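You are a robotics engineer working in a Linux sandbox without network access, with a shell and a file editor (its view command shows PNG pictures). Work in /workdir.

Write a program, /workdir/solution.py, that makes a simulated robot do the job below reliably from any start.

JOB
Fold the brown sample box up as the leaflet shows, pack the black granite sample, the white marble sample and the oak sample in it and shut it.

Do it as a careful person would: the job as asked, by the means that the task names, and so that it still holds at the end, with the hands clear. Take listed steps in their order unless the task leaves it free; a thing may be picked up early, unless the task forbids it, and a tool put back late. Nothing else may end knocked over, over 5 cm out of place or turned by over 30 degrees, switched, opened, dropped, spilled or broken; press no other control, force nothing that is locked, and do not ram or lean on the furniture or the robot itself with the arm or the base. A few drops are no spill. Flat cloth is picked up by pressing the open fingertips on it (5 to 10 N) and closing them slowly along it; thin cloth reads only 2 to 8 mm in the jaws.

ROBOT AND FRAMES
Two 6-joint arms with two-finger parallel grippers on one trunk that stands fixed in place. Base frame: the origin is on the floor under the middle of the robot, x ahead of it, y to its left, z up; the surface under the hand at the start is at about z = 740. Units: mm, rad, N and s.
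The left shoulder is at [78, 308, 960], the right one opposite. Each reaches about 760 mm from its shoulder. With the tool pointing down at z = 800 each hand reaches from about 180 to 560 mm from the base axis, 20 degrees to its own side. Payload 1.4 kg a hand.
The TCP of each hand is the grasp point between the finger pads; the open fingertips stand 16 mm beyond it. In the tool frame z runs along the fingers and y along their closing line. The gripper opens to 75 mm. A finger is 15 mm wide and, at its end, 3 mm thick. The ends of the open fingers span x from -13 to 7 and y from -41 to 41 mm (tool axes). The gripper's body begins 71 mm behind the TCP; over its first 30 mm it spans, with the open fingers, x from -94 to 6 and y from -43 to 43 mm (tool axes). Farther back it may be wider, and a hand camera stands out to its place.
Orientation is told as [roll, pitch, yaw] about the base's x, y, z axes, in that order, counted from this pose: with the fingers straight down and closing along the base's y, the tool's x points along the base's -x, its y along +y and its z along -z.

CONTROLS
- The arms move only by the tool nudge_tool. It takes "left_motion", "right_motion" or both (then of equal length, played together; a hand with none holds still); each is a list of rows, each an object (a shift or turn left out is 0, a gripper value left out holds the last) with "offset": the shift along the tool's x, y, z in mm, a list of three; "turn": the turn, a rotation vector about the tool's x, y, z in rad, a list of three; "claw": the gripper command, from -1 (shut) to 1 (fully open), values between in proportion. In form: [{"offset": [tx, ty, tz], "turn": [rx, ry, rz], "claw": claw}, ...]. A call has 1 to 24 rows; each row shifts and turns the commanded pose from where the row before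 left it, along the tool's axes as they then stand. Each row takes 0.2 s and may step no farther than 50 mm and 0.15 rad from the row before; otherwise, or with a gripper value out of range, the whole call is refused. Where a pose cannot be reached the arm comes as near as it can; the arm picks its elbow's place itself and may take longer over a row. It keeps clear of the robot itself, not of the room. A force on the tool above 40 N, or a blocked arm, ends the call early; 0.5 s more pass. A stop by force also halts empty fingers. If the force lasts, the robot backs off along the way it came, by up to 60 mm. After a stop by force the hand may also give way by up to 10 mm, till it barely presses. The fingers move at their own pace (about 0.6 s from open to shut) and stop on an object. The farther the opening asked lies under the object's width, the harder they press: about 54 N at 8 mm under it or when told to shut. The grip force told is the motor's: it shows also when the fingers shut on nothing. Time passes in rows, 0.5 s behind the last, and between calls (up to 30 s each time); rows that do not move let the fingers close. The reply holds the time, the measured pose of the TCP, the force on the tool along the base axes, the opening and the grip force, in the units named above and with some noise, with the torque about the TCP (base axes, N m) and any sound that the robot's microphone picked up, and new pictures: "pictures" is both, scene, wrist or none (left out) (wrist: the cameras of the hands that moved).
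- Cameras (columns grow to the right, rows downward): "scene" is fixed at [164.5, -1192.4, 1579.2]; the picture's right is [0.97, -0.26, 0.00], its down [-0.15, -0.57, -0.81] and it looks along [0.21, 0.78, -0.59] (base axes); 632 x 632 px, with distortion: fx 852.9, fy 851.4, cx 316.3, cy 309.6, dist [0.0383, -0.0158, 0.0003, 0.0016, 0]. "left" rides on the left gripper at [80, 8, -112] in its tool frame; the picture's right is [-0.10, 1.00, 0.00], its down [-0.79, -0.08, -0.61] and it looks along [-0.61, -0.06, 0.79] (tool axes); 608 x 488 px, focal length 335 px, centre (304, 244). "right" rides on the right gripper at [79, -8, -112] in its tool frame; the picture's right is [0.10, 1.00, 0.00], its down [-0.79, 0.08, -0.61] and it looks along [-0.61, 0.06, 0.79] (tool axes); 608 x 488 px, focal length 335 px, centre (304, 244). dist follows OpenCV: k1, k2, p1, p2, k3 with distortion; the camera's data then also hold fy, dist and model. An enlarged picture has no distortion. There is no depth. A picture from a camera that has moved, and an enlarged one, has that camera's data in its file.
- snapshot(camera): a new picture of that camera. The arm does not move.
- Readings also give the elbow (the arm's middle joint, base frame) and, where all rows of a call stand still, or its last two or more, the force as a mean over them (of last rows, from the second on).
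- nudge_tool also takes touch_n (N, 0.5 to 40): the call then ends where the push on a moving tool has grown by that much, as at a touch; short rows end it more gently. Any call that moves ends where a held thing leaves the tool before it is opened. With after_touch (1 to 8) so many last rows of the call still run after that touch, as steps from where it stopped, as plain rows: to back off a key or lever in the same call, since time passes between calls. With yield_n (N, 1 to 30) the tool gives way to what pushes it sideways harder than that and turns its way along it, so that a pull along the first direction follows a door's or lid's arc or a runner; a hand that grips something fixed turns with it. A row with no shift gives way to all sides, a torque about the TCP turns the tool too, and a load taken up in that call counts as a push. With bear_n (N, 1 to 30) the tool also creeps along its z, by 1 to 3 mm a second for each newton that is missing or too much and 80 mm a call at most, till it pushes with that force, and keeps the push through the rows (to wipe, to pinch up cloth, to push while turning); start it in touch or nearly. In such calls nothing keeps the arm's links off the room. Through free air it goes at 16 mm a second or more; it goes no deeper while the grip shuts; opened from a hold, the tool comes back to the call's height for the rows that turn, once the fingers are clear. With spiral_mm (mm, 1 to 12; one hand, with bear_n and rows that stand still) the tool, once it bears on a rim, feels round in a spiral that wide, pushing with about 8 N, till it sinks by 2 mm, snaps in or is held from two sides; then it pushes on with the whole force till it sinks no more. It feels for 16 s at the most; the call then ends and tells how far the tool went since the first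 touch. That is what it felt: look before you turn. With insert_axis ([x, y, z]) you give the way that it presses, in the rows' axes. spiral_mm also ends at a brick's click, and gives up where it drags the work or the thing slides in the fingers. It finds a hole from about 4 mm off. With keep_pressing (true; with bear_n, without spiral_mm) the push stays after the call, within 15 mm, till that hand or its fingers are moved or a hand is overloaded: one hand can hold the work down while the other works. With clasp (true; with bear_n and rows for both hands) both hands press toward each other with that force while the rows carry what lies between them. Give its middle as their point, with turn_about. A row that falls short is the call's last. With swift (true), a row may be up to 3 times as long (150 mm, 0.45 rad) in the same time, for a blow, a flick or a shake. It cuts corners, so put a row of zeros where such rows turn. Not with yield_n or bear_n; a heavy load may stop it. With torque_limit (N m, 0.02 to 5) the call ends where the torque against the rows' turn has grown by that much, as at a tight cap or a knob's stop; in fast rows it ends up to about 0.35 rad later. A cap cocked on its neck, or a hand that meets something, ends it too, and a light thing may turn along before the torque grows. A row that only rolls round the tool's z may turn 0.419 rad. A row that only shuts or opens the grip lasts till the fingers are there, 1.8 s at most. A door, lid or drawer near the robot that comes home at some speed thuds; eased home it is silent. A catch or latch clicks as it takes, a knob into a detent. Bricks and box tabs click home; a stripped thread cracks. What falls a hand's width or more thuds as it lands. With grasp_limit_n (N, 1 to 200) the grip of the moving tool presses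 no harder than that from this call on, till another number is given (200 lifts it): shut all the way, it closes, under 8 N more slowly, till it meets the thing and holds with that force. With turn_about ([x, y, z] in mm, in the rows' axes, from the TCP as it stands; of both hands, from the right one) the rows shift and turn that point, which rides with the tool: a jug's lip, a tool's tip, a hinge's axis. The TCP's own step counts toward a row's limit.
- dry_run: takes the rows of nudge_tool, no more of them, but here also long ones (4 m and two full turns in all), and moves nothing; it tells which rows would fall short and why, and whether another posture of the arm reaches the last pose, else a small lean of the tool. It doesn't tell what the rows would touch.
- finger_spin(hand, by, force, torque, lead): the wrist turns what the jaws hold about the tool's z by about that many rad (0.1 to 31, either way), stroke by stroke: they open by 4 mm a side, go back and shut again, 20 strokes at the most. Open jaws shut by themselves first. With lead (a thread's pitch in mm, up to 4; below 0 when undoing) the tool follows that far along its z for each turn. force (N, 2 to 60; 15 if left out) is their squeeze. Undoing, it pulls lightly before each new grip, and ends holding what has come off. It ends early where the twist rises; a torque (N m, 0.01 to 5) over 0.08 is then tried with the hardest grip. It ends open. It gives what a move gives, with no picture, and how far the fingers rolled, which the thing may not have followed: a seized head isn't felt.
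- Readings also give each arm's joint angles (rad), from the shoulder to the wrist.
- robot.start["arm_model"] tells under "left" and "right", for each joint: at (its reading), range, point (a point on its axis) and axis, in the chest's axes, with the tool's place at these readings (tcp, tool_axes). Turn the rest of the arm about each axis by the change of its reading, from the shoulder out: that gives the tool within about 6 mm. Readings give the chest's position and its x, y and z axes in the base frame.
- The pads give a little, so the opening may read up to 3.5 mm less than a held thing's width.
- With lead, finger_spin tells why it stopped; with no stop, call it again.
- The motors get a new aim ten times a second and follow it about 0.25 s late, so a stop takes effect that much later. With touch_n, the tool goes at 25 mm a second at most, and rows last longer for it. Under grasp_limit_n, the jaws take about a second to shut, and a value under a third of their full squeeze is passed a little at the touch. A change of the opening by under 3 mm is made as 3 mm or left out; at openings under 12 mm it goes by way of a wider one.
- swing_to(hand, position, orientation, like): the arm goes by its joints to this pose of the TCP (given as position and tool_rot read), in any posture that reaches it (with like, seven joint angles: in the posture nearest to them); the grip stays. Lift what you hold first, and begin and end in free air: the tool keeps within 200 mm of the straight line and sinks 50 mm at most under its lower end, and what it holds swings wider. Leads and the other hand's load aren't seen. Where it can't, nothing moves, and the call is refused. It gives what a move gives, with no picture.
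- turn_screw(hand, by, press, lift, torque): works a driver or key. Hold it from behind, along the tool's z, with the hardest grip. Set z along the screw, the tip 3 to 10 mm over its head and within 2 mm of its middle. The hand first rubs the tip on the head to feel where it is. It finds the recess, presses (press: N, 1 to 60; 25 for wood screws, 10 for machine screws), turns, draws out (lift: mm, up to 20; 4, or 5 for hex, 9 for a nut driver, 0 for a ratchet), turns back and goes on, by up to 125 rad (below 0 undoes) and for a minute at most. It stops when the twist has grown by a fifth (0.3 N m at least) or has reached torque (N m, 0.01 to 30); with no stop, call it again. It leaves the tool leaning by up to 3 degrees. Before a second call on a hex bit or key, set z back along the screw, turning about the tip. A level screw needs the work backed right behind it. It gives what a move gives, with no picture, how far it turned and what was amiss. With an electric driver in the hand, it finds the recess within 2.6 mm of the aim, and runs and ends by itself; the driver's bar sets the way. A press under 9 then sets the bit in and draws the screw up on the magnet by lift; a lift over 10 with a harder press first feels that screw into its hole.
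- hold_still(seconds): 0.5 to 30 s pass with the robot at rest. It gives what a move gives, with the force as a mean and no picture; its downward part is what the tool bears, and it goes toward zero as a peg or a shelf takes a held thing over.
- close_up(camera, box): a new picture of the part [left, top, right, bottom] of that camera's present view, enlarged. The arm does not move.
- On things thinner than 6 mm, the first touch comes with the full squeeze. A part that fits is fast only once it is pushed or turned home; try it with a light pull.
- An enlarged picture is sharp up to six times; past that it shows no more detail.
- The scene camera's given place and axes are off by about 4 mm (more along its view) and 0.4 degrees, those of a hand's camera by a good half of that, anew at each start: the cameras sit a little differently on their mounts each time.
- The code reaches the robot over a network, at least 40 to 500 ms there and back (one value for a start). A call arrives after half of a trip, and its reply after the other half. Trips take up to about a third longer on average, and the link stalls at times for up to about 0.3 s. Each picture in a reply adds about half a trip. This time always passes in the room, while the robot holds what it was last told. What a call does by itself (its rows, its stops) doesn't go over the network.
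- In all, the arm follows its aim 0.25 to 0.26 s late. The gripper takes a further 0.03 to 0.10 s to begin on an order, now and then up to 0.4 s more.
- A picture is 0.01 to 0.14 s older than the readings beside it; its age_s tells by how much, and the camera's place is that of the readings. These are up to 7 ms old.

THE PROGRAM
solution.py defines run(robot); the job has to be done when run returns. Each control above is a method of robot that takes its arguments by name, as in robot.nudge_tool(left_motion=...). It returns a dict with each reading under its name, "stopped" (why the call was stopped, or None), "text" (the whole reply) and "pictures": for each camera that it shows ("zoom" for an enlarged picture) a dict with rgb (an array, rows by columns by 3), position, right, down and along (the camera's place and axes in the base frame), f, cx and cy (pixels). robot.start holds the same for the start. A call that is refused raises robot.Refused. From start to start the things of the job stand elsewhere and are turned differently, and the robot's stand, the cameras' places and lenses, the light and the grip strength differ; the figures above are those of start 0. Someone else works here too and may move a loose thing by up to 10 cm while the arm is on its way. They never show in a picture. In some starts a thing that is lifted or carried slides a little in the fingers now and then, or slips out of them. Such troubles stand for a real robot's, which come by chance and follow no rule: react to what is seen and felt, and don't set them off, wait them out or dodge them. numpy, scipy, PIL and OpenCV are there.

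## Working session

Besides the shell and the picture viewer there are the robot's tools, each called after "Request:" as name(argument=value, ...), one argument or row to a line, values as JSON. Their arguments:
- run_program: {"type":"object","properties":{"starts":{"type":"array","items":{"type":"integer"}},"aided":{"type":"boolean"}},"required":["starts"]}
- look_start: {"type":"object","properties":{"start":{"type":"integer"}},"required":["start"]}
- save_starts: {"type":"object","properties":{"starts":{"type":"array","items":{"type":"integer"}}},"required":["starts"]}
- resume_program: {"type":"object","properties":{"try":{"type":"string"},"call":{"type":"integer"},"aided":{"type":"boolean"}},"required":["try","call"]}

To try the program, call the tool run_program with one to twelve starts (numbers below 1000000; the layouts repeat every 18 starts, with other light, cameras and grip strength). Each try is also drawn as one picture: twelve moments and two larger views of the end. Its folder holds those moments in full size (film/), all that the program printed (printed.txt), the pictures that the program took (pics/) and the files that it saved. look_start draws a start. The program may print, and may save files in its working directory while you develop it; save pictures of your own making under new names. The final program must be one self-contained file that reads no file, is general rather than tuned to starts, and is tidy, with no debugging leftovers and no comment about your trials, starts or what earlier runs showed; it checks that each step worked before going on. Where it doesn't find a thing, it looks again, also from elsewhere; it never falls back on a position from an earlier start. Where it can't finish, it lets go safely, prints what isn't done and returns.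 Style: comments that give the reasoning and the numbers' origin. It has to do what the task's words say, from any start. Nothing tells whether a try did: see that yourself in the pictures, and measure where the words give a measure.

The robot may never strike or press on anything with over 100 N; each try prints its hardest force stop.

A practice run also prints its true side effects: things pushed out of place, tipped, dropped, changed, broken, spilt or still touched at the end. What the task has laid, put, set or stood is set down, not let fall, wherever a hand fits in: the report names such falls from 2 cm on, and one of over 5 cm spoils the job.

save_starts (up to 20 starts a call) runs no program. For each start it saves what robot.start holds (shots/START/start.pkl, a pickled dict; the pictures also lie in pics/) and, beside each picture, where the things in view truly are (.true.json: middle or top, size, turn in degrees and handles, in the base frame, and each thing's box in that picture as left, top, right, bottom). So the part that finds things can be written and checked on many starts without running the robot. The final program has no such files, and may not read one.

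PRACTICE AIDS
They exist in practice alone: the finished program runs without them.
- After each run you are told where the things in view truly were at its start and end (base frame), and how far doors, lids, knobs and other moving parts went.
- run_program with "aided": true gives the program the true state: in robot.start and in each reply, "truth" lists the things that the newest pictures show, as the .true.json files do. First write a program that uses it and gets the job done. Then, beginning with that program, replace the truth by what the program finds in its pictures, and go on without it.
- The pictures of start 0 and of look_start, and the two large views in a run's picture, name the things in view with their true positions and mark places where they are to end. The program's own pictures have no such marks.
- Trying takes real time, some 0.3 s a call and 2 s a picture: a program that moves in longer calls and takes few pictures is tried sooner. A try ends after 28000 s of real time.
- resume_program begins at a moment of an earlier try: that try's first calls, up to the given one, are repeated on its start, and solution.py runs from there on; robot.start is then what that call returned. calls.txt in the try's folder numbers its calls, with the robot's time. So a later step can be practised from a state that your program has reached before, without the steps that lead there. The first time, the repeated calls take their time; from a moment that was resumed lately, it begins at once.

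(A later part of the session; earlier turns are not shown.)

```bash
cd /workdir; cat src/l_site.py src/m_moves.py
```

```text
# ---------------------------------------------------------------- where to work
# The arms can't work all round the box, so it is slid to where each fold can be made. A job gives the cost of such places.
def footprint(box):
    """Points every 30 mm round all panels."""
    return np.vstack([np.linspace(box.on(name, *a), box.on(name, *b), 2 + int(np.linalg.norm(b - a) / 30))[1:]
                      for name, panel in PANELS.items() for a, b in zip(panel.outline, np.roll(panel.outline, 1, 0))])


def job(hands, table, own, feet, press=0):
    """What a job costs for a stack of poses of the box. table: for each way to do it, the tool's poses in the box's frame."""
    def cost(rig, poses):
        p = placed(poses, A([[p for p, R in row] for row in table]))
        R = np.einsum("bij,okjl->bokil", rots(EZ, poses[:, 2]), A([[R for p, R in row] for row in table]))
        best = np.full(len(poses), 500.0)
        for h in hands:
            q, room = rig.arms[h].ik(p, R)
            rough = own + 400 * np.maximum(0, 0.2 - room).max(-1)
            fair = np.nonzero(rough < np.minimum(70, rough.min(1, keepdims=True) + 15))
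            np.minimum.at(best, fair[0], own[fair[1]] + strain(rig, h, q[fair], room[fair], 70, press=press).max(-1))
        return best + 3 * np.maximum(0, 15 - look_up(rig.firm, placed(poses, feet)).min(1))
    return cost


def anywhere(rig, poses):
    return np.zeros(len(poses))


def stroke_job(name):
    o, Rp = Box([0, 0, 0]).frames[name]
    e = Rp[:, 0]
    options = [(v, tilt, flip) for v in (-15, 15) for tilt in (-10, 0, 10) for flip in (1, -1)]
    table = [[(o + v * Rp[:, 1] - 20 * e + flip * R[:, 1] * w / 2 + 2 * EZ, R)
              for R, w in ((leaning(e, 4, tilt, flip), 75), (leaning(e, -42, tilt, flip), 50))] for v, tilt, flip in options]
    return job(HANDS, table, A([0.9 * abs(tilt) for v, tilt, flip in options]), A([o - 35 * e, o - 10 * e]), 20)


def upright_job(side):
    box = Box([0, 0, 0], {side: 80})
    table = [[(p + lift * EZ, R) for lift in (0, 55)] for p, R in (wall_grip(box, side, -3, *grip) for grip in GRIPS)]
    return job(HANDS, table, A([0.3 * abs(tilt) for v, tilt, flip in GRIPS]), A([[0, 0, TABLE]]))


def pack_job():
    options = [(tilt * flip, flip) for tilt in (0, -20) for flip in (1, -1)]
    table = [[(A([*place, TABLE + z]), leaning(EY, 0, *o)) for place, z in zip(PLACES.values(), (10, 80, 80))] for o in options]
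    return job(["left"], table, A([0.5 * abs(tilt) for tilt, flip in options]), A([[0, 0, TABLE]]))


def both_hands(x, y, turn, skew=(0, 0)):
    """A job for two hands: the ranges of the box's pose in which stance() finds room for both arms."""
    def cost(rig, poses):
        lo, hi = A([x, y, turn]).T
        skewed = poses - np.outer((poses[:, :2] - [350, 0]) @ skew, EZ)
        feet = placed(poses, pose_grid((-65, 65), (-80, 80), [TABLE]))
        return (np.abs(skewed - np.clip(skewed, lo, hi)) @ [1, 1, 3] + 0.07 * np.maximum(0, -80 - poses[:, 1])
                + 3 * np.maximum(0, 10 - look_up(rig.firm, feet).min(1)))
    return cost


# Ranges of x, y and turn; the range of the turn shifts with x and y by the last two numbers (degrees a mm).
EARS_JOB = both_hands((350, 390), (-205, 30), (-11, -4), (0, 0.035))
ROLL_JOB = both_hands((290, 415), (-200, 60), (6, 14), (0.1, -0.03))
LID_JOB = both_hands((320, 430), (-200, 75), (0, 12))


def site(rig, box, job, effort, later, turn, elsewhere):
    """The pose of the box, not far from its present one, from which a job (and if cheaply, the later ones) is best done.

    On its way the box stays on the table and clear of other things. effort gives the exact cost of the move for a box; turn tells
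    whether the box can be turned; elsewhere asks for a change of place.
    """
    edge = footprint(Box([0, 0, 0], box.angles))
    now = look_up(rig.clear, placed(box.pose[None], edge)).min()

    def ranked(d):
        d = np.vstack([np.zeros(3), d if turn else d[d[:, 2] == 0]])
        cost = 0.03 * np.linalg.norm(d * [1, 1, 3], axis=1) + 8 * d.any(1) + 40 * elsewhere * (np.linalg.norm(d * [1, 1, 3], axis=1) < 30)
        for t in (1, 0.75, 0.5, 0.25):
            way = placed(box.pose + t * d, edge)
            cost = cost + 3 * np.maximum(0, 50 - look_up(rig.firm, way.mean(1)))
            cost = cost + 2 * np.maximum(0, (15 if t == 1 else min(now, 8)) - look_up(rig.clear, way).min(1)) * d.any(1)
            d, cost = d[cost < cost.min() + 60], cost[cost < cost.min() + 60]
        for weight, limit, each in [(1, 500, job)] + [(0.3, 30, each) for each in later]:
            cost = cost + weight * np.minimum(each(rig, box.pose + d), limit)
            keep = np.argsort(cost)[:600]
            d, cost = d[keep], cost[keep]
        return d, cost
    coarse = ranked(pose_grid(range(-180, 181, 20), range(-360, 361, 30), np.arange(-90, 91, 7.5)))[0]
    fine = coarse[:4, None] + pose_grid((-10, 0, 10), range(-20, 21, 10), (-2.5, 0, 2.5))
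    tried = []
    for d, cost in zip(*ranked(np.vstack([coarse[:200], *fine]))):
        if len(tried) == 20 or tried and cost > min(tried)[0]:
            break
        if all(np.linalg.norm((d - before) * [1, 1, 4]) > 22 for total, *before in tried):
            tried.append((cost + max(0, effort(Box(box.pose + d, box.angles)) - 30), *d))
    return box.pose + min(tried)[1:]


# ---------------------------------------------------------------- small moves
def withdraw(rig, h, height=75):
    """Straight up, till the fingertips are over the walls; at the end of the arm's reach the tool tips outward."""
    arm = rig.arms[h]
    p, R = arm.true(arm.aim)
    if p[2] < TABLE + height - 5:
        rig.play({h: rig.line(h, [(p + 4 * EZ, R)], step=4) + rig.line(h, [above(arm, p, R, TABLE + height - p[2])], step=15)}, rest=0)


def above(arm, p, R, lift):
    """A pose lifted by so much, and tipped outward as little as is needed to reach it: the wrist can't point down from high up."""
    Rs = rots(unit(cross(p - arm.base, EZ)), np.arange(0, 40, 2.0)) @ R
    room = arm.ik(p + lift * EZ, Rs)[1]
    return p + lift * EZ, Rs[np.argmax(room >= min(0.04, room.max()))]


def reach(rig, goals, blocks):
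    """Bring the hands, one after the other, to goals {hand: (tip, R, claw)}."""
    for h, (p, R, claw) in goals.items():
        arm = rig.arms[h]
        q = arm.ik(*above(arm, p, R, 0))[0]
        move_to(rig, h, q, claw, blocks, stay=h != next(iter(goals)))
        # Friction accounts for 3 mm or so; more means that the robot's commanded pose is no longer the one reckoned here.
        if np.linalg.norm(rig.error(h)) > 6:
            rig.anchor(h)
            rig.play({h: [(q, claw, None)]})


def touch(rig, h, p, R):
    """Set the fingertips down on what lies at p. A push given before they are down would swing the soft wrist aside."""
    arm = rig.arms[h]
    rig.play({h: rig.line(h, [(p + 10 * EZ, R), (p + 7 * EZ, R)], step=15)})
    arm.learn()
    rig.play({h: [(arm.ik(p + k * EZ, R)[0], arm.claw, None) for k in (5, 2.5, 0, -2, -4)]})
    return arm.true()


def hold_down(rig, h, p, R, force=16):
    """Pin the card to the table. The push stays on till the hand is moved; it keeps well under the robot's stop at 40 N."""
    arm, level = rig.arms[h], p[2]
    p, R = touch(rig, h, p, R)
    if p[2] > level + 8:
        raise Failed("the holding hand doesn't get down to the card")
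    rig.play({h: [(arm.ik(p - 1.2 * f * EZ, R)[0], arm.claw, -f * force * EZ) for f in (0.3, 0.7, 1)]}, rest=0)


def clear_of(rig, h, q, blocks):
    """Park the other arm if it is near any of these postures."""
    if rig.gap(h, q, 75, fixed=False).min() < 25:
        park(rig, other(h), blocks)


# Each move from here on is a generator: it plans, yields its cost, and only then acts. So do_step() can ask what it would cost
# with the box elsewhere.
def drag(rig, box, goal):
    """Slide the flat blank along with the fingertips on it: the pads grip card better than the table does."""
    way = np.r_[goal[:2] - box.pose[:2], 0]

    def pose(t, x, turn, tilt):
        R = Rz(turn) @ Ry(tilt) @ DOWN
        return box.at(x, -40, CARD + lowest(R)) + t * way, R
    options = pose_grid((-30, 0, 30), range(0, 360, 30), (-20, 0, 20))
    cost, h, option, q = choose(rig, options, lambda *o: [pose(0, *o), pose(1, *o)],
                                lambda x, turn, tilt: 0.2 * abs(x) + 0.5 * abs(tilt), 60, box.blocks())
    yield cost
    arm = rig.arms[h]
    p, R = pose(0, *option)
    clear_of(rig, h, q, box.blocks())
    reach(rig, {h: (p + 70 * EZ, R, claw_of(60))}, box.blocks())
    glance(rig, h, {})
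    hold_down(rig, h, p, R, 7)
    p, R = arm.true(arm.aim)
    rig.play({h: rig.line(h, [(p + way - 2 * EZ, R)], step=10, push=7 * (0.3 * unit(way) - EZ))})
    rig.play({h: [(arm.ik(*arm.true())[0], arm.claw, -7 * EZ)]})
    withdraw(rig, h)
    look(rig, Box(box.pose + way, box.angles), {}, [h])


def wall_grip(box, wall, lean, v, tilt, flip):
    """Jaws round a wall, 20 mm over its crease."""
    return box.on(wall, 20, v, 3.5 * (wall == "front")), leaning(unit(box.frames[wall][1][:, 2] * [1, 1, 0]), lean, tilt * flip, flip)


GRIPS = [(v, tilt, flip) for v in (-30, 30) for tilt in (-20, 0) for flip in (1, -1)]


def carry(rig, box, goal, walls=(*SIDES, "front")):
    """Take the box by a wall that stands and slide it to the goal. A side wall is set upright on the way."""
    walls = [name for name in walls if box.angles[name] > (35 if name in rig.done else 65) and (name in SIDES or rig.clicked)]

    def pose(t, angle, wall, follow, *grip):
        b = Box(box.pose + t * (goal - box.pose), box.angles | {wall: angle or box.angles[wall]})
        return wall_grip(b, wall, follow * (b.angles[wall] - 90), *grip)

    def own_cost(wall, follow, v, tilt, flip):
        # follow: how much of the wall's lean the jaws take on. A wall that still wants setting upright is preferred.
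        return (0.3 * abs(tilt) + 0.3 * (1 - follow) * (90 - box.angles[wall])
                + (30 * (wall == "front") if rig.clicked else 8 * ("upright " + wall in rig.done)))
    options = [(wall, follow, *grip) for wall in walls for follow in (0, 0.5, 1) for grip in GRIPS]
    if options:
        cost, h, option, q = choose(rig, options, lambda *o: [pose(0, None, *o), pose(0.5, 90, *o), pose(1, 90, *o)],
                                    own_cost, 45, near=box.blocks(), lift=55)
    if not options or cost > AWKWARD and (goal != box.pose)[:2].any():
        yield from drag(rig, box, goal)
        return
    yield cost
    arm, wall = rig.arms[h], option[0]
    p, R = pose(0, None, *option)
    clear_of(rig, h, q, box.blocks())
    reach(rig, {h: (p - 55 * R[:, 2], R, claw_of(40 if box.angles[wall] > 65 else 60))}, box.blocks())
    box = glance(rig, h, {} if rig.clicked else {wall: (30, 90)})
    rig.play({h: rig.line(h, [pose(0, None, *option)], step=15)}, rest=0)
    rig.play({h: [(arm.aim, -1, None)]}, rest=8, grasp_limit_n=10)  # gently: it is only card
    upright = 90 if rig.clicked else 93
    option = (wall, 1, *option[2:])
    n = math.ceil(np.linalg.norm((goal - box.pose) * [1, 1, 4]) / 16)
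    rig.play({h: rig.line(h, [pose(0, upright, *option)], step=15)
              + [(arm.ik(*pose(t, upright, *option))[0], -1, None) for t in np.linspace(0, 1, n + 1)[1:]]}, rest=max(1, 12 - n))
    rig.play({h: [(arm.aim, claw_of(40), None)]}, grasp_limit_n=200)
    withdraw(rig, h)
    if look(rig, Box(goal, box.angles | dict.fromkeys(rig.loose, 81)), rig.loose, [h]).angles[wall] > 75 - 3 * rig.setbacks:
        rig.done.add("upright " + wall)


def set_upright(rig, box, side):
    return carry(rig, box, box.pose, [side])


# ---------------------------------------------------------------- folding
def stroke(rig, box, name, top, dwell, enough):
    """Fold a panel further with one hand, up to the angle top; hold it there for dwell seconds; it is done once it rests at
    enough.

    No finger gets under card that lies flat. So one finger (the heel) stands on the blank inside the crease, the other closes on
    the panel's cut edge, and the hand rolls back over the heel, which lifts the edge. What the crease keeps of that gives the
    next stroke a better hold, till the edge slides up the pad and the closing jaws double the panel over. Each failure changes
    the heel's place, the lean and the squeeze a little.
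    """
    panel = PANELS[name]
    L = panel.length + (name == "top") * PANELS["inner"].length  # the wall's narrow top is worked by the inner wall's edge
    rest = max(0, box.angles[name] + (name == "top") * box.angles["inner"])
    flat = rest < 9 or name == "top"
    edge = L * cosd(rest) + CARD / 2 * sind(rest)  # how far outside the crease the edge stands
    # Where the jaws close along the arm, the wrist is too stiff to settle on both fingers: the lean must be right by itself.
    radial = name in SIDES + WINGS
    inside = min(68 - edge, (16, 16, 20, 20)[rig.setbacks % 4] + 3 * radial if flat else 35)
    wide = min(inside + edge + (7 if flat else 14), 75)
    # The heel stands on 3 mm of card and the outer finger just over the table: about 2 degrees at this opening.
    lean0 = 2.7 if flat and not radial else (2, 2, 2.6, 2, 1.5)[rig.setbacks % 5]

    def crease():
        o, Rp = box.folded(dict.fromkeys(lineage(name), 0)).frames[name]
        return o, Rp[:, 0], Rp[:, 1]

    def pose(v, lean, tilt, flip):
        R = leaning(e, lean, tilt, flip)
        return o + v * along - inside * e + flip * R[:, 1] * wide / 2 + (1.5 + 6.4 * abs(R[2, 0])) * EZ, R
    o, e, along = crease()
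    cost, h, (v, tilt, flip, end), q = choose(
        rig, pose_grid((-15, 0, 15), range(-25, 26, 5), (1, -1), (-44, -39, -34)),
        lambda v, tilt, flip, end: [pose(v, lean, tilt, flip) for lean in (lean0, end)],
        lambda v, tilt, flip, end: 0.1 * abs(v) + 0.9 * abs(tilt) + 2 * (44 + end), wide, box.blocks([name, *lineage(name)]), press=20)
    yield cost
    arm = rig.arms[h]

    def row(lean, width, claw, press, share=1.0, pull=0.0, deep=0.0):
        """The hand rolled about the heel, which bears this share of the press; pull keeps the heel from sliding outward."""
        R = rv(cross(EZ, e) * math.radians(lean)) @ R0
        half = flip * R[:, 1] * width / 2
        return arm.ik(heel + half - deep * EZ, R)[0], claw_of(claw), np.r_[-press * EZ - pull * e, cross(half, share * press * EZ)]
    p, R = pose(v, lean0, tilt, flip)
    clear_of(rig, h, q, box.blocks())
    reach(rig, {h: (p + 72 * EZ, R, claw_of(wide))}, box.blocks())
    box = glance(rig, h, {name: (0, 36 if name == "top" else min(111, 3 * rest + 60))})
    o, e, along = crease()
    p, R0 = touch(rig, h, *pose(v, lean0, tilt, flip))
    heel = p - flip * R0[:, 1] * arm.width / 2
    # The heel holds by friction (about 0.6), so it presses harder than the jaws squeeze.
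    if flat:
        rig.play({h: [row(0, arm.width, claw, 21 * t, 0.5, deep=1.2 * t) for t, claw in ((0.3, wide), (0.7, wide), (1, wide), (1, 0))]},
                 rest=7, grasp_limit_n=(12, 12, 15)[rig.setbacks % 3] + 4 * radial)
< truncated lines 282-394 >
...es upright it shifts to where it will pinch."""
    R = leaning(box.R[:, 1], lean, tilt * flip, flip) @ Rz(twist * lean / 38)
    return box.at(np.interp(lean, (10, 38), (PINCH_X, x)) * flip, y, z) + flip * R[:, 1] * width / 2, R


def press_past_ears(rig, h, flip, tilt):
    """Press the inner wall down over the front ears, whose corners stand proud while the side walls lean outward.

    It gives way all at once. The arm is a spring of 0.34 N a mm, so a push that is in proportion to the fingertips' height can't
    throw them on the table. Before each harder push the hand eases off, which lets a caught ear spring back.
    """
    arm, box = rig.arms[h], rig.box
    for stiffness in (0.14, 0.19, 0.24, 0.28, 0.32, 0.36, 0.38):
        z = arm.height()
        if z < 27:
            break
        y = np.interp(z, [25, 35, 45], [56, 49, 43])
        push = stiffness * z * box.R @ [0, max(3, 48 - z) / 60, -1]
        rig.play({h: [(arm.ik(*astride(box, flip, y, z + dz, 88 - y, tilt=tilt))[0], claw_of(88 - y), t * push)
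                      for dz, t in [(8, 0)] * (5 if z > 35 else 0) + [(0, 0.3), (-3, 0.7), (-6, 1), (-6, 1), (-6, 1), (-6, 0.5)]]})
    if arm.height() > 33:
        rig.done -= {"upright " + side for side in SIDES}
        raise Failed("the inner wall rests on an ear")


def click_home(rig, h, flip, tilt):
    """Pinch the double wall and press on its top till the tabs are heard to drop into their slots."""
    arm, box = rig.arms[h], rig.box
    X, Y = box.R[:, 0], box.R[:, 1]

    def press(f, y, width, rest, up=3, **kw):
        """Bear on the palm with the force f, or lift it by up, with the jaws' middle at y."""
        p, R = astride(box, flip, y, low, 0)
        F = -f * (EZ + 0.1 * Y)
        push = np.r_[F, cross(R @ PALM, F)] if f else None
        rig.play({h: [(arm.ik(p + (F / 12 if f else up * EZ) * k, R)[0], claw_of(width), push) for k in (0.9, 1)]}, rest=rest, **kw)
    rig.go(h, *astride(box, flip, 56, min(21, arm.height()), 28, tilt=tilt), claw=claw_of(28), rest=4, grasp_limit_n=20)
    if arm.width > 35 or rig.error(h) @ Y > 14:
        raise Failed("the inner wall doesn't turn down")
    # Tilt the tool. Friction on the card holds it back along the wall, and then the palm would land on the side wall.
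    slide = 0
    for _ in range(3):
        slide -= np.clip(0.15 * rig.error(h) @ X, -2, 2)
        rig.go(h, *astride(box, flip, 56, 21, 28), step=15, claw=claw_of(31), push=slide * X + 1.5 * EZ, rest=2, grasp_limit_n=200)
        if abs(rig.error(h) @ X) < 10:
            break
    rig.play({h: [(arm.ik(*astride(box, flip, 56, z, 28))[0], arm.claw, None) for z in (16, 11)]})
    if arm.height() > 28:
        raise Failed("the hand doesn't come down on the wall")
    low = np.clip(arm.height(), 13, 19)
    # Flatten the top under the palm. The jaws then open a little, for the wall's friction on the outer finger would lock it.
    press(14, 70, 28, 1)
    press(24, 70, 28, 1)
    press(24, 70, 37, 10)
    # The tabs scrape over the base, so the palm lets up while the jaws shut. At 9.4 mm the jaws hold them over their slots
    # without clamping them; opening to 22 mm lets tabs that went too far slide back.
    for attempt in range(4):
        press(0, 78 if attempt else 70, arm.width, 1)
        press(0, 78, 0, 5, grasp_limit_n=25)
        for _ in range(6):
            if arm.width > 12:
                press(0, 78, arm.width + 4, 2, 7, grasp_limit_n=200)
                press(0, 78, 0, 8, 7)
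        if not 6 < arm.width < 20:
            raise Failed("the jaws don't shut on the double wall")
        press(14, 78, 0, 1, grasp_limit_n=25)
        press(24, 78, 0, 1)
        press(24, 78, 9.4, 6, grasp_limit_n=200)
        press(24, 78, 22, 6)
        if rig.clicked:
            break
    press(0, 78, 30, 1)


def roll_front(rig, box):
    """Raise the front wall, roll it over the front ears and click it home, while the other hand pins the base down."""
    path = roll_path(box, rig.setbacks)
    options = pose_grid((1, -1), (PINCH_X, -20, 30), (-20, -10, 0, 10, 20), (-20, 0, 20))
    table = [[astride(box, flip, *k[:4], *way) for k in path[[0, 5, 7, 9, 11]]] + [astride(box, flip, 56, 20, 28)]
             for flip, *way in options]
    ps, Rs = A([[p for p, R in row] for row in table]), A([[R for p, R in row] for row in table])
    cost, h, k, (ph, Rh) = stance(rig, ps, Rs, np.abs(options[:, 1:] - [PINCH_X, 0, 0]) @ [0.15, 0.4, 0.3],
                                  patch(box, "base", (-66, -50), (-30, 0, 30)), [], box.blocks(["front", "top", "inner"]), 45, 40)
    # Two hands so close together always cost about 20.
    yield cost - 20
    arm, (flip, *way) = rig.arms[h], options[k]
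    first, R = astride(box, flip, *path[0, :4], *way)
    reach(rig, {other(h): (ph + 70 * EZ, Rh, claw_of(40)), h: (first + 65 * EZ, R, claw_of(path[0, 2]))}, box.blocks())
    box = glance(rig, h, {"front": (0, 90), "top": (0, 90), "inner": (0, 110)} | dict.fromkeys(SIDES, (45, 90)))
    hold_down(rig, other(h), ph, Rh)
    first, R = astride(box, flip, *path[0, :4], *way)
    rig.play({h: rig.line(h, [(first + box.R @ [0, 8, 25], R), (first + box.R @ [0, 4, 2], R)], step=15)})
    arm.learn()
    path = np.vstack([np.linspace(a, b, 4)[1:] for a, b in zip(path[:-1], path[1:])])
    rig.play({h: [(arm.ik(*astride(box, flip, *k[:4], *way))[0], claw_of(k[2]), box.R @ [0, *k[4:]]) for k in path]})
    press_past_ears(rig, h, flip, way[1])
    for tilt in (way[1], PALM_TILT):
        if not rig.clicked:
            click_home(rig, h, flip, tilt)
    if not rig.clicked:
        raise Failed("the tabs don't click")
    withdraw(rig, h, 120)
    withdraw(rig, other(h))
    look(rig, box, rig.loose, HANDS)


def inspect(rig, box):
    """The back ears and the wings must still stand square, for they can't be folded again once the lid is up."""
    yield 0
    names = EARS[:2] + (WINGS if box.angles["back"] + box.angles["lid"] < 10 else ())
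    box = look(rig, box, dict.fromkeys(names, (60, 104)))
    slack = {name for name in names if box.angles[name] < 82 - rig.setbacks}
    rig.done = rig.done - slack if slack else rig.done | {"inspection"}


def behind_lid(b, lean, tilt, flip, back=22):
    """Shut fingers on the lid's outer face, or hooked under its edge while it overhangs more than they lean."""
    Y = b.R[:, 1]
    R = leaning(-Y, np.interp(b.angles["back"] + b.angles["lid"], [50, 110], [38, lean]), tilt, flip)
    corner = b.on("lid", PANELS["lid"].length, 0, -CARD / 2)
    hooked = corner + min(22, (corner[2] - TABLE - 6) / -R[2, 2]) * R[:, 2] + 6 * unit(-Y + (Y @ R[:, 2]) * R[:, 2])
    flat = b.on("lid", PANELS["lid"].length - back, 0, -CARD / 2 - 2)
    return (flat if back > 22 or (hooked - flat) @ b.frames["lid"][1][:, 2] > 0 else hooked), R


def raise_lid(rig, box):
    """Fold the back wall up, with the lid on it, while the other hand pins the base down.

    The hand lifts the lid by its flap till the crease keeps it off the table; then it gets under the lid and pushes it upright.
    It springs back to about 36 degrees, which leaves the box open for packing.
    """
    Y = box.R[:, 1]
    turns = ((box.angles["back"], box.angles["lid"], 62), (0, 0, 95), (25, 0, 70), (55, 0, 50))  # back wall, lid, flap

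    def grip(back, lid, flap, tilt, flip):
        return box.folded({"back": back, "lid": lid, "flap": flap}).on("flap", 14), leaning(Y, back + lid + flap - 90, tilt, flip)

    def lift(back, tilt, flip):
        return behind_lid(box.folded({"back": back, "lid": np.interp(back, [10, 90], [0, 20])}), 20, -tilt, -flip)
    options = [(tilt, flip) for tilt in (-20, -10, 0, 10, 20) for flip in (1, -1)]
    table = [[grip(*turn, *o) for turn in turns] + [lift(11, *o), lift(90, *o)] for o in options]
    ps, Rs = A([[p for p, R in row] for row in table]), A([[R for p, R in row] for row in table])
    cost, h, k, (ph, Rh) = stance(rig, ps, Rs, 0.5 * np.abs(options)[:, 0], patch(box, "base", (0, 20, 40), (-30, 0, 30)), [],
                                  box.folded({"back": 0, "lid": 0}).blocks(["flap"]), 40)
    yield cost
    option = options[k]
    arm = rig.arms[h]
    (p, R), lid = grip(*turns[0], *option), box.frames["lid"][1]
    reach(rig, {other(h): (ph + 70 * EZ, Rh, claw_of(60)), h: (p + lid @ [22, 0, 60], R, claw_of(50))}, box.blocks())
    box = glance(rig, h, {"back": (0, 60), "lid": (0, 45), "flap": (24, 75)})
    hold_down(rig, other(h), ph, Rh, 14)
    p, R = grip(*turns[0], *option)
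    rig.play({h: rig.line(h, [(p + lid @ [22, 0, 4], R)], step=15)}, rest=0)
    rig.play({h: rig.line(h, [(p, R)], step=3, claw=-1)}, rest=4, grasp_limit_n=10)
    rig.play({h: rig.line(h, [grip(*turns[1], *option)], step=15)}, rest=8)
    rig.play({h: [(arm.ik(*grip(*turn, *option))[0], -1, 3 * (sind(turn[0]) * EZ - cosd(turn[0]) * Y))
                  for turn in [*np.linspace(turns[1], turns[2], 7)[1:], *np.linspace(turns[2], turns[3], 8)[1:]]]}, rest=8)
    rig.play({h: rig.line(h, [grip(20, 0, 50, *option)], step=25)}, rest=0)
    rig.play({h: [(arm.aim, claw_of(45), None)]}, grasp_limit_n=200)
    p, R = arm.true(arm.aim)
    p1, R1 = lift(11, *option)
    rig.play({h: rig.line(h, [(p - 40 * R[:, 2], R)], step=20)}, rest=0)
    rig.go(h, p1 - 70 * Y + 40 * EZ, R1, step=25, claw=-1, rest=0)
    rig.play({h: rig.line(h, [(p1 - 40 * Y, R1), (p1, R1)], step=12)
              + [(arm.ik(*lift(back, *option))[0], -1, None) for back in np.linspace(16, 90, 13)]}, rest=15)
    rig.play({h: [(arm.ik(*lift(back, *option))[0], -1, None) for back in (84, 71, 58, 46, 33)]}, rest=0)
    p, R = arm.true(arm.aim)
    rig.go(h, p - 45 * Y + 10 * EZ, R, step=25, rest=0)
    withdraw(rig, other(h))
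    box = look(rig, box.folded({"back": 36, "lid": 10, "flap": 45}), rig.loose, [other(h)])
    if box.angles["back"] > 20:
        rig.done.add("back wall")
    else:
        rig.done -= {"inspection", min(EARS[:2], key=box.angles.get)}  # only a back ear can be in its way
        raise Failed("the back wall doesn't come up")


# How far the lid is still open (degrees) and how far its flap is folded, while the left hand tucks it in.
TUCK = A([(19, 45), (21, 70), (23, 100), (17, 105)], float)


def on_lid(box, back, lid, tilt, flip):
    """The right hand behind the lid. Once that tips forward the fingers move off its edge, to leave the left hand room at the flap."""
    return behind_lid(box.folded({"back": back, "lid": lid}), 30, tilt, flip, np.interp(back + lid, [100, 125], [22, 58]))


def on_flap(box, rise, flap, tilt, flip):
    """The open left hand with the back of one finger on the flap's edge: so the gripper stands 42 mm farther from the other one."""
    R = leaning(box.R[:, 1], 18, tilt, flip)
    edge = box.folded({"back": 90, "lid": 90 - rise, "flap": flap}).on("flap", PANELS["flap"].length, 0, -CARD / 2)
    return edge + 14 * R[:, 2] + 42 * flip * R[:, 1], R


def tuck_in(rig, box, hold, tuck):
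    """With the lid held ajar by the right hand, the left one folds the flap in behind the front wall; then the lid is pressed down."""
    arm, mate, Y = rig.arms["right"], rig.arms["left"], box.R[:, 1]
    arm.learn()
    p, R = on_flap(box, *TUCK[0], *tuck)
    rig.go("left", p + 10 * Y, R)
    mate.learn()

    def lid_row(lid, forward, down):
        # The forward push keeps the back wall upright against its spring.
        return arm.ik(*on_lid(box, 90, lid, *hold))[0], -1, forward * Y - down * EZ

    def together(first, last, n):
        way = np.linspace(first, last, n + 1)[1:]
        rig.play({"left": [(mate.ik(*on_flap(box, *k, *tuck))[0], 1, -push * Y) for k in way],
                  "right": [lid_row(90 - rise, 1.5, 1) for rise, flap in way]})
    push = 2.0
    together(TUCK[0], TUCK[1], 5)
    together(TUCK[1], TUCK[2], 6)
    # The flap's spring holds the soft arm back (0.2 N a mm): add push till the finger is where the edge clears the wall.
    for _ in range(4):
        lack = rig.error("left") @ Y
        if lack < 2:
            break
        push += min(0.15 * lack, 1.5)
        together(TUCK[2], TUCK[2], 2)
    together(TUCK[2], TUCK[3], 5)
    # With the lid at 80 degrees the flap is 10 mm deep behind the wall and stays there without the left hand.
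    for press in (3, 6, 9, 12):
        rig.play({"right": [lid_row(76 + press / 3, 2, press)]}, rest=2)
        if arm.tip()[2] < on_lid(box, 90, 80, *hold)[0][2]:
            break
    p, R = mate.true()
    rig.play({"left": rig.line("left", [(p - 40 * R[:, 2] + 4 * Y, R)], step=6) + [(mate.ik(p - 45 * R[:, 2] + 30 * Y, R)[0], 1, None)],
              "right": [lid_row(lid, 2, 2) for lid in np.linspace(82, 91, 8)]})
    for press in (3, 4, 5.5, 7, 9):
        if rig.error("right")[2] > 0:
            rig.play({"right": [lid_row(91, 2, press)]}, rest=2)
    # A crease that is held for a while springs back less.
    rig.call("hold_still", seconds=12)


def shut_lid(rig, box):
    """Push the lid over from behind, so that its wings go down inside the side walls, tuck the flap in, and see that it stays."""
    Y, lid = box.R[:, 1], np.clip(box.angles["lid"], 15, 50)
    turns = [*np.linspace((box.angles["back"] - 8, box.angles["lid"]), (92, lid), 8),
             *np.linspace((92, lid), (90, 90 - TUCK[0, 0]), 12)[1:]]
    options = [(tilt, flip) for tilt in (-20, -10, 0, 10, 20) for flip in (1, -1)]
    cost, _, hold, _ = choose(rig, options, lambda *o: [on_lid(box, *turn, *o) for turn in [*turns[::6], (90, 90)]],
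                              lambda tilt, flip: 0.3 * abs(tilt), 0, hands=["right"])
    more, _, tuck, _ = choose(rig, options, lambda *o: [on_flap(box, *k, *o) for k in TUCK],
                              lambda tilt, flip: 0.5 * abs(tilt), 75, hands=["left"])
    yield cost + more
    arm = rig.arms["right"]
    (p, R), (pf, Rf) = on_lid(box, *turns[0], *hold), on_flap(box, *TUCK[0], *tuck)
    reach(rig, {"left": (pf + 25 * Y + 15 * EZ, Rf, 1), "right": (p - 40 * Y + 20 * EZ, R, -1)}, box.blocks())
    box = glance(rig, "left", {"back": (30, 93), "lid": (0, 105), "flap": (24, 105)})
    rig.play({"right": rig.line("right", [(p, R)], step=15) + [(arm.ik(*on_lid(box, *turn, *hold))[0], -1, None) for turn in turns]})
    # If the hand stays high, something is under the lid: it isn't forced, but let up again.
    if rig.error("right")[2] < 12:
        tuck_in(rig, box, hold, tuck)
    # Back along the lid's arc, so that a lid that doesn't hold rises gently behind the fingers.
    p, R = arm.true(arm.aim)
    rig.play({"right": rig.line("right", [(p + 30 * EZ, R)], step=5)
              + [(arm.ik(*on_lid(box, 90, lid, *hold))[0], -1, None) for lid in range(65, -1, -13)]})
    rig.go("right", *on_lid(box, 50, 20, *hold), step=25)
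    box = look(rig, box.folded({"back": 88, "lid": 90, "flap": 90}), rig.loose, ["left"])
    if box.angles["back"] < 77 or box.angles["back"] + box.angles["lid"] < 172:
        raise Failed("the lid doesn't stay shut")
    rig.done.add("lid")
```

```bash
cd /workdir; sed -n 180,300p src/m_moves.py; cat src/w_flow.py
```

```text
    # The heel holds by friction (about 0.6), so it presses harder than the jaws squeeze.
    if flat:
        rig.play({h: [row(0, arm.width, claw, 21 * t, 0.5, deep=1.2 * t) for t, claw in ((0.3, wide), (0.7, wide), (1, wide), (1, 0))]},
                 rest=7, grasp_limit_n=(12, 12, 15)[rig.setbacks % 3] + 4 * radial)
    else:
        rig.play({h: [row(0, w, 0, 15 * t, deep=1.2 * t) for w, t in zip(np.linspace(wide, inside + edge, 4), (0.3, 0.7, 1, 1))]},
                 rest=6, grasp_limit_n=7)
    p, R0 = arm.true()
    heel, w = p - flip * R0[:, 1] * arm.width / 2, arm.width
    # Heel, crease and edge make a triangle with two fixed sides, d and L. It gives the jaws' opening at each lean, and at last.
    d, turn = max(0, w - edge) if rest < 50 else (o - heel) @ e, end - lean0
    slope = math.degrees(math.atan2(L * sind(rest), w))

    def width_at(lean):
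        return (d * cosd(slope - lean) + math.sqrt(max(0, L * L - (d * sind(slope - lean)) ** 2))) * cosd(slope) + w - d - edge
    last = max(5, d * cosd(end) + L * cosd(top + end) + 2 if top + end <= 90 else (d * sind(top) + 3) / sind(top + end))
    if rest >= 50:
        rig.play({h: [row(lean, x, last, 17, 1, 1) for lean, x in zip(np.linspace(0, turn, 9), np.linspace(w, last, 9))]})
    elif w < edge - 6:
        turn = 0  # the edge has slipped under the finger
    elif flat:
        # Slowly at first, while the finger has only the lowest millimetre of its pad on the edge.
        rig.play({h: [row(lean, width_at(lean), last, 21) for lean in (0, -1, -3, -6, -9, -12, -15, -18)]}, rest=0)
        turn = turn if arm.width > edge - 3 else -18
        rig.play({h: [row(lean, width_at(lean), last, 21) for lean in np.arange(turn, -17, 5)[::-1]]}, rest=3, grasp_limit_n=12)
    else:
        rig.play({h: [row(lean, width_at(lean), last, 17, 1, 3.5) for lean in np.linspace(0, turn, 10)]}, rest=3)
    if turn and last + 7 < arm.width < L - 8 and not flat:
        rig.play({h: [row(turn, x, last, f) for x, f in zip(np.linspace(arm.width, last, 5), (3, 7, 11, 15, 15))]}, grasp_limit_n=15)
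    doubled = turn and arm.width < L - 8 and not flat
    if doubled:
        rig.call("hold_still", seconds=dwell)
    rig.play({h: [row(turn, x, x, 10) for x in np.linspace(arm.width, wide, 4)[1:]]
              + [row(lean, wide, wide, 4) for lean in np.linspace(turn, 0, 4)[1:]]}, rest=0, grasp_limit_n=200)
    withdraw(rig, h)
    box = look(rig, box.folded({name: min(85, 2 * rest + 15)}), rig.loose, [h])
    if box.angles[name] > enough - (6 + 2 * rig.setbacks if name in SIDES and doubled and rest > 36 else rig.setbacks):
        rig.done.add(name)


def fold_ear(rig, box, name):
    """Sweep an ear round its upright crease with the shut fingers, while the other hand pins the box down.

    From about 160 degrees it springs back to square. The back ears go farther: the back wall would jam on one that stands out.
    """
    panel, top = PANELS[name], 158 + 5 * ("back" in name) + 2 * min(rig.setbacks, 2)
    side, start = panel.parent, box.angles[name]
    v = -6 * np.sign(box.frames[name][1][2, 1])  # below the middle, to bend the side wall less

    def sweep(first, last, n):
        return [box.folded({name: a}) for a in np.linspace(first, last, n)]

    def out(b):
        """How far from the crease the fingers push: at first with the longest lever, then safely off the edge."""
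        return panel.length - np.interp(b.angles[name], [0, 60], [7, 17])
    few = sweep(start, top, 5)
    way, tilt = rig.rng.uniform(0, 2 * math.pi, 500), rig.rng.uniform(0, 30, 500)
    tools = rots(np.c_[np.cos(way), np.sin(way), 0 * way], tilt) @ rots(EZ, rig.rng.uniform(0, 360, 500)) @ DOWN
    # The slanted edge of the fingers overhangs by 41 degrees, so it must not be what pushes.
    slanted = np.maximum(0, -(tools[:, :, 0] @ A([b.frames[name][1][:, 2] for b in few]).T).min(1) - 0.25)
    flats = {"lid": (12, 62, 112), "base": (20 if rig.clicked else 70,), "front": (28,), "inner": (15,)}
    spots = np.vstack([patch(box, flat, us, (-45, 0, 45)) for flat, us in flats.items()])
    spots = spots[(spots[:, 2] < TABLE + 7) & (np.linalg.norm(spots - few[2].on(name, panel.length), axis=1) > 100)]

    def behind(R):
        return against(box, name, out(box), v, R) - 12 * unit(box.frames[name][1][:, 2] * [1, 1, 0])
    path = np.stack([behind(tools) + 50 * EZ, behind(tools)] + [against(b, name, out(b), v, tools) for b in few[1:]], 1)
    cost, h, k, (ph, Rh) = stance(rig, path, tools[:, None], 0.7 * tilt + 150 * slanted, spots,
                                  box.blocks([name, side]), box.blocks() + few[-1].blocks())
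    yield cost
    arm, R = rig.arms[h], tools[k]
    reach(rig, {other(h): (ph + 70 * EZ, Rh, claw_of(60)), h: (behind(R) + 50 * EZ, R, -1)}, box.blocks())
    box = glance(rig, h, {side: (45, 90), name: (0, 120)})
    hold_down(rig, other(h), ph, Rh, 10)
    rig.done.discard("upright " + side)
    # An ear takes about 0.6 N, which would hold the soft wrist back by 3 mm.
    rig.play({h: rig.line(h, [(behind(R), R)], step=15)
              + [(arm.ik(against(b, name, out(b), v, R), R)[0], -1, 0.6 * b.frames[name][1][:, 2])
                 for b in sweep(start, top, math.ceil((top - start) / 11) + 1)]}, rest=12)
    rig.play({h: [(arm.ik(against(b, name, out(b), v, R), R)[0], -1, None) for b in sweep(top, 65, 5)]}, rest=0)
    withdraw(rig, h)
    withdraw(rig, other(h))
    if look(rig, box.folded({name: 85, side: 76}), rig.loose, HANDS).angles[name] > (75 if "front" in name else 84) - rig.setbacks:
        rig.done.add(name)


# The front wall is rolled over in one sweep. The leading fingertip gets under the raised inner wall, lifts the front wall
# by it, and turns it down inside, while the jaws open so that the other finger ends outside the front wall.
# Folds of the front wall, its top and the inner wall; the jaws' opening; the tool's outward lean; its push along y and z.
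ROLL = A([(0, 4, 0, 0, 38, -1, 0), (2, 22, 4, 0, 38, -.5, 1), (12, 33, 8, 0, 38, -.7, 1), (30, 33, 8, 40, 38, -1, .7),
          (50, 33, 8, 56, 38, -1, 0), (70, 33, 8, 56, 38, -1, -.3), (88, 34, 8, 56, 38, -1, -.6), (89, 52, 12, 56, 32, -.7, -1.5),
          (88, 60, 30, 52, 20, 0, -2.5), (88, 55, 62, 44, 10, .3, -2.5), (88, 55, 85, 36, 4, .5, -2.5), (88, 55, 97, 29, 0, .5, -2)])
# Once these creases are bent, the outer finger raises the wall instead: y and z of its tip, and the rest as above.
ROLL_AGAIN = A([(142, 6, 75, 38, 0, 0), (128, 6, 75, 38, -1.5, 0), (119, 14, 75, 38, -1.5, 0), (113, 23, 75, 38, -1.5, 0),
                (106, 30, 75, 38, -1.5, 0), (97, 36, 75, 38, -1.5, 0), (88, 41, 75, 38, -2, 0), (84, 45, 66, 38, -2, .5),
                (84, 46, 44, 38, -2, .5), (84, 43, 42, 36, -2, 0), (84, 40, 37, 22, -2, -1), (84, 36, 32, 8, -1.5, -2.5),
                (85, 26, 29, 0, -1, -2)])
# Tilted by 26 degrees along the wall, the gripper comes down on the wall's top with its palm (tool axes, from the fingertips).
# The fingers pinch 60 mm off the wall's middle, so that the palm bears between the two tabs.
PINCH_X, PALM_TILT, PALM = -60, 26, A([-88, 0, -87.0])


def roll_path(box, setbacks):
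    """Rows of y and z of the leading fingertip, 12 mm from the inner wall's edge, followed by the last columns of ROLL."""
    if box.angles["top"] + box.angles["inner"] > (70, 70, 70, 58, 82)[setbacks % 5]:
        return A([(y - width * cosd(lean), z + width * sind(lean), width, lean, *push) for y, z, width, lean, *push in ROLL_AGAIN])
    # Creases that are already bent give way sooner.
    least = [0, 17 + 1.1 * box.angles["top"], 8 + 1.1 * box.angles["inner"]]
    path = [(188, 5, 0, 38, 0, 0)]
    for row in ROLL:
        folds = np.maximum(row[:3], np.minimum(least, 62) * (10 < row[0] and row[2] < 40))
        path.append((*Box([0, 0, 0], dict(zip(("front", "top", "inner"), folds))).on("inner", 34)[1:] + [0, 1 - TABLE], *row[3:]))
    return A(path)


def astride(box, flip, y, z, width, lean=0, x=PINCH_X, tilt=PALM_TILT, twist=0):
    """Jaws across the front wall, with the inner fingertip at y and z. As the tool comes upright it shifts to where it will pinch."""
    R = leaning(box.R[:, 1], lean, tilt * flip, flip) @ Rz(twist * lean / 38)
    return box.at(np.interp(lean, (10, 38), (PINCH_X, x)) * flip, y, z) + flip * R[:, 1] * width / 2, R




# ---------------------------------------------------------------- the job
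def look_round(rig, aside):
    """Find the blank from on high and calibrate the arms on it. Gives the high views and all views, if they agree."""
    high = {}
    for h in HANDS[::-1]:
        arm = rig.arms[h]
        arm.cal, arm.cast = 0 * arm.cal, 0 * arm.cast
        high[h] = high_views(rig, h, aside)
        if not high[h]:
            return None
        arm.cast = colour_cast(high[h])
        for view in high[h]:
            view.place()
    overview = high["left"] + high["right"]
    box = find_blank(overview)
    if box is None:
        return None
    views = overview + [view for h in HANDS for view in close_views(rig, h, box, high[h])]
    for rough in (True, False):
        box, fitting = calibrate(rig, views, box, rough)
    rig.box = box
    return (overview, views) if all(sum(view.arm.name == h for view in fitting) >= 7 for h in HANDS) else None


def survey(rig):
    """Find the blank, the leaflet, the free part of the table and the samples; a sample not found here is sought when it is its
    turn.
    """
    found = next(filter(None, (look_round(rig, aside) for aside in (0, -15, 15, -35))), None)
    if not found:
        raise Failed("the flat box isn't to be seen")
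    overview, views = found
    rig.leaflet = find_leaflet(views)
    map_table(rig, views, rig.box)
    rig.lost_at = rig.box.o
    for kind in SAMPLES:
        places = around(rig.lost_at, 280) if rig.samples else GRID[(rig.clear < 20) & (rig.firm > -50)][::2, :2]
        pose = find_sample(overview, kind, places) if len(places) else None
        if pose is not None:
            rig.samples[kind], rig.lost_at = pose, A([*pose[:2], TABLE])


def open_steps(rig):
    """What is still to do: (what, where it can be done, the move and its arguments).

    The order is the leaflet's, but the lid's wings and flap are creased while the lid still has the table under it.
    """
    # The ears stop a side wall at 138 degrees; held there for 12 s, it rests at about 81.
    steps = [(side, stroke_job(side), stroke, side, 160, 12, 79) for side in SIDES]
    steps += [(ear, EARS_JOB, fold_ear, ear) for ear in EARS]
    steps += [("upright near side", upright_job("near side"), set_upright, "near side")]
    # A first bend in the top of the front wall lifts the inner wall's edge enough for a fingertip.
    steps += [("top", stroke_job("top"), stroke, "top", 90, 1, 12.5)]
    steps += [("upright far side", upright_job("far side"), set_upright, "far side")]
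    steps = [step for step in steps if "back ear" in step[0]] if rig.clicked else steps + [("front wall", ROLL_JOB, roll_front)]
    # The wings must rest square to go down inside the side walls. The flap is only half folded: its spring against the front wall
    # is what holds the lid shut.
    steps += [(wing, stroke_job(wing), stroke, wing, 158, 8, 84.5) for wing in WINGS]
    steps += [("flap", stroke_job("flap"), stroke, "flap", 90, 1, 22)]
    steps += [("inspection", anywhere, inspect)]
    steps += [("back wall", lambda *at: LID_JOB(*at) + pack_job()(*at), raise_lid)]
    steps += [(kind + " sample", pack_job(), pack, kind) for kind in SAMPLES]
    steps += [("lid", LID_JOB, shut_lid)]
    done = rig.done | {"upright " + side for side in SIDES if rig.box.angles[side] > 78.5}
    return [step for step in steps if step[0] not in done]


def do_step(rig, steps, moves):
    """The first of the steps, or the move of the box that it needs first. Tells whether it was such a move."""
    what, where, move, *arguments = steps[0]
    box, stuck = rig.box, rig.setbacks % 4 == 3 and not moves
    doing, goal = move(rig, box, *arguments), box.pose
    cost = next(doing)
    # The box is moved if its place is poor or the step keeps failing there, twice in a row at most, and no more once the lid is
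    # up.
    if (where(rig, box.pose[None])[0] > 10 or cost > 45 or stuck) and moves < 2 and "back wall" not in rig.done:
        later = list(dict.fromkeys(step[1] for step in steps if step[1] != anywhere))[1:4]
        goal = site(rig, box, where, lambda b: next(move(rig, b, *arguments)), later, max(box.angles.values()) > 65, stuck)
    shifting = (goal != box.pose).any()
    if shifting:
        doing = carry(rig, box, goal)
        cost = next(doing)
    if cost > AWKWARD * (1 + rig.setbacks / 2):
        raise Failed("it is out of reach")
    next(doing, None)
    return shifting


def let_go(rig):
    """Take the push off both hands before the jaws open, or a finger that slips off would strike the table."""
    low = {h: arm for h, arm in rig.arms.items() if arm.height() < 70}
    for h, arm in low.items():
        if not arm.synced:
            rig.anchor(h)
    for h, arm in sorted(low.items(), key=lambda item: -item[1].height()):
        rig.play({h: [(arm.ik(*arm.true())[0], claw_of(min(75, arm.width)), None)]}, rest=2)
        rig.play({h: [(arm.aim, claw_of(min(75, arm.width + 22)), None)]}, rest=2, grasp_limit_n=200)
        withdraw(rig, h, 120)


PATIENCE = 12  # tries of one step without any gain


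def work(rig):
    """Do the open steps one by one. After a mishap, let go and look at the box before anything else."""
    upset, moves, setbacks, furthest = False, 0, collections.Counter(), collections.Counter()
    while steps := open_steps(rig):
        what = steps[0][0]
        rig.setbacks = setbacks[what]
        if rig.setbacks == PATIENCE:
            raise Failed("%d tries in a row failed" % PATIENCE)
        try:
            if upset:
                let_go(rig)
                look(rig, rig.box, rig.loose, HANDS)
                upset = False
                continue
            if do_step(rig, steps, moves):
                moves += 1
                continue
        except Moved:
            pass
        except (Failed, ValueError, cv2.error) as trouble:  # the last two: a fit or a plan that finds nothing to work on
            print("%s: %s" % (what, trouble))
            upset = True
        gained = what in rig.done or rig.box.angles.get(what, 0) > furthest[what] + 6
        if gained:
            furthest[what] = rig.box.angles.get(what, 0)
        setbacks[what], moves = 0 if gained else setbacks[what] + 1, 0


def finish(rig):
    """Let go and take both hands clear of the table."""
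    for _ in range(3):
        try:
            let_go(rig)
            for h in HANDS:
                park(rig, h, rig.box.blocks() if rig.box else [])
            return
        except Failed as trouble:
            print("drawing back: %s" % trouble)


def run(robot):
    rig = Rig(robot)
    try:
        survey(rig)
        work(rig)
        print("The box is folded, packed and shut.")
    except Exception as trouble:  # whatever it was, the hands must not stay on the box
        undone = [step[0] for step in open_steps(rig)] if rig.box else ["all of it"]
        print("Gave up: %s. Not done: %s." % (trouble, ", ".join(undone)))
    finish(rig)
```

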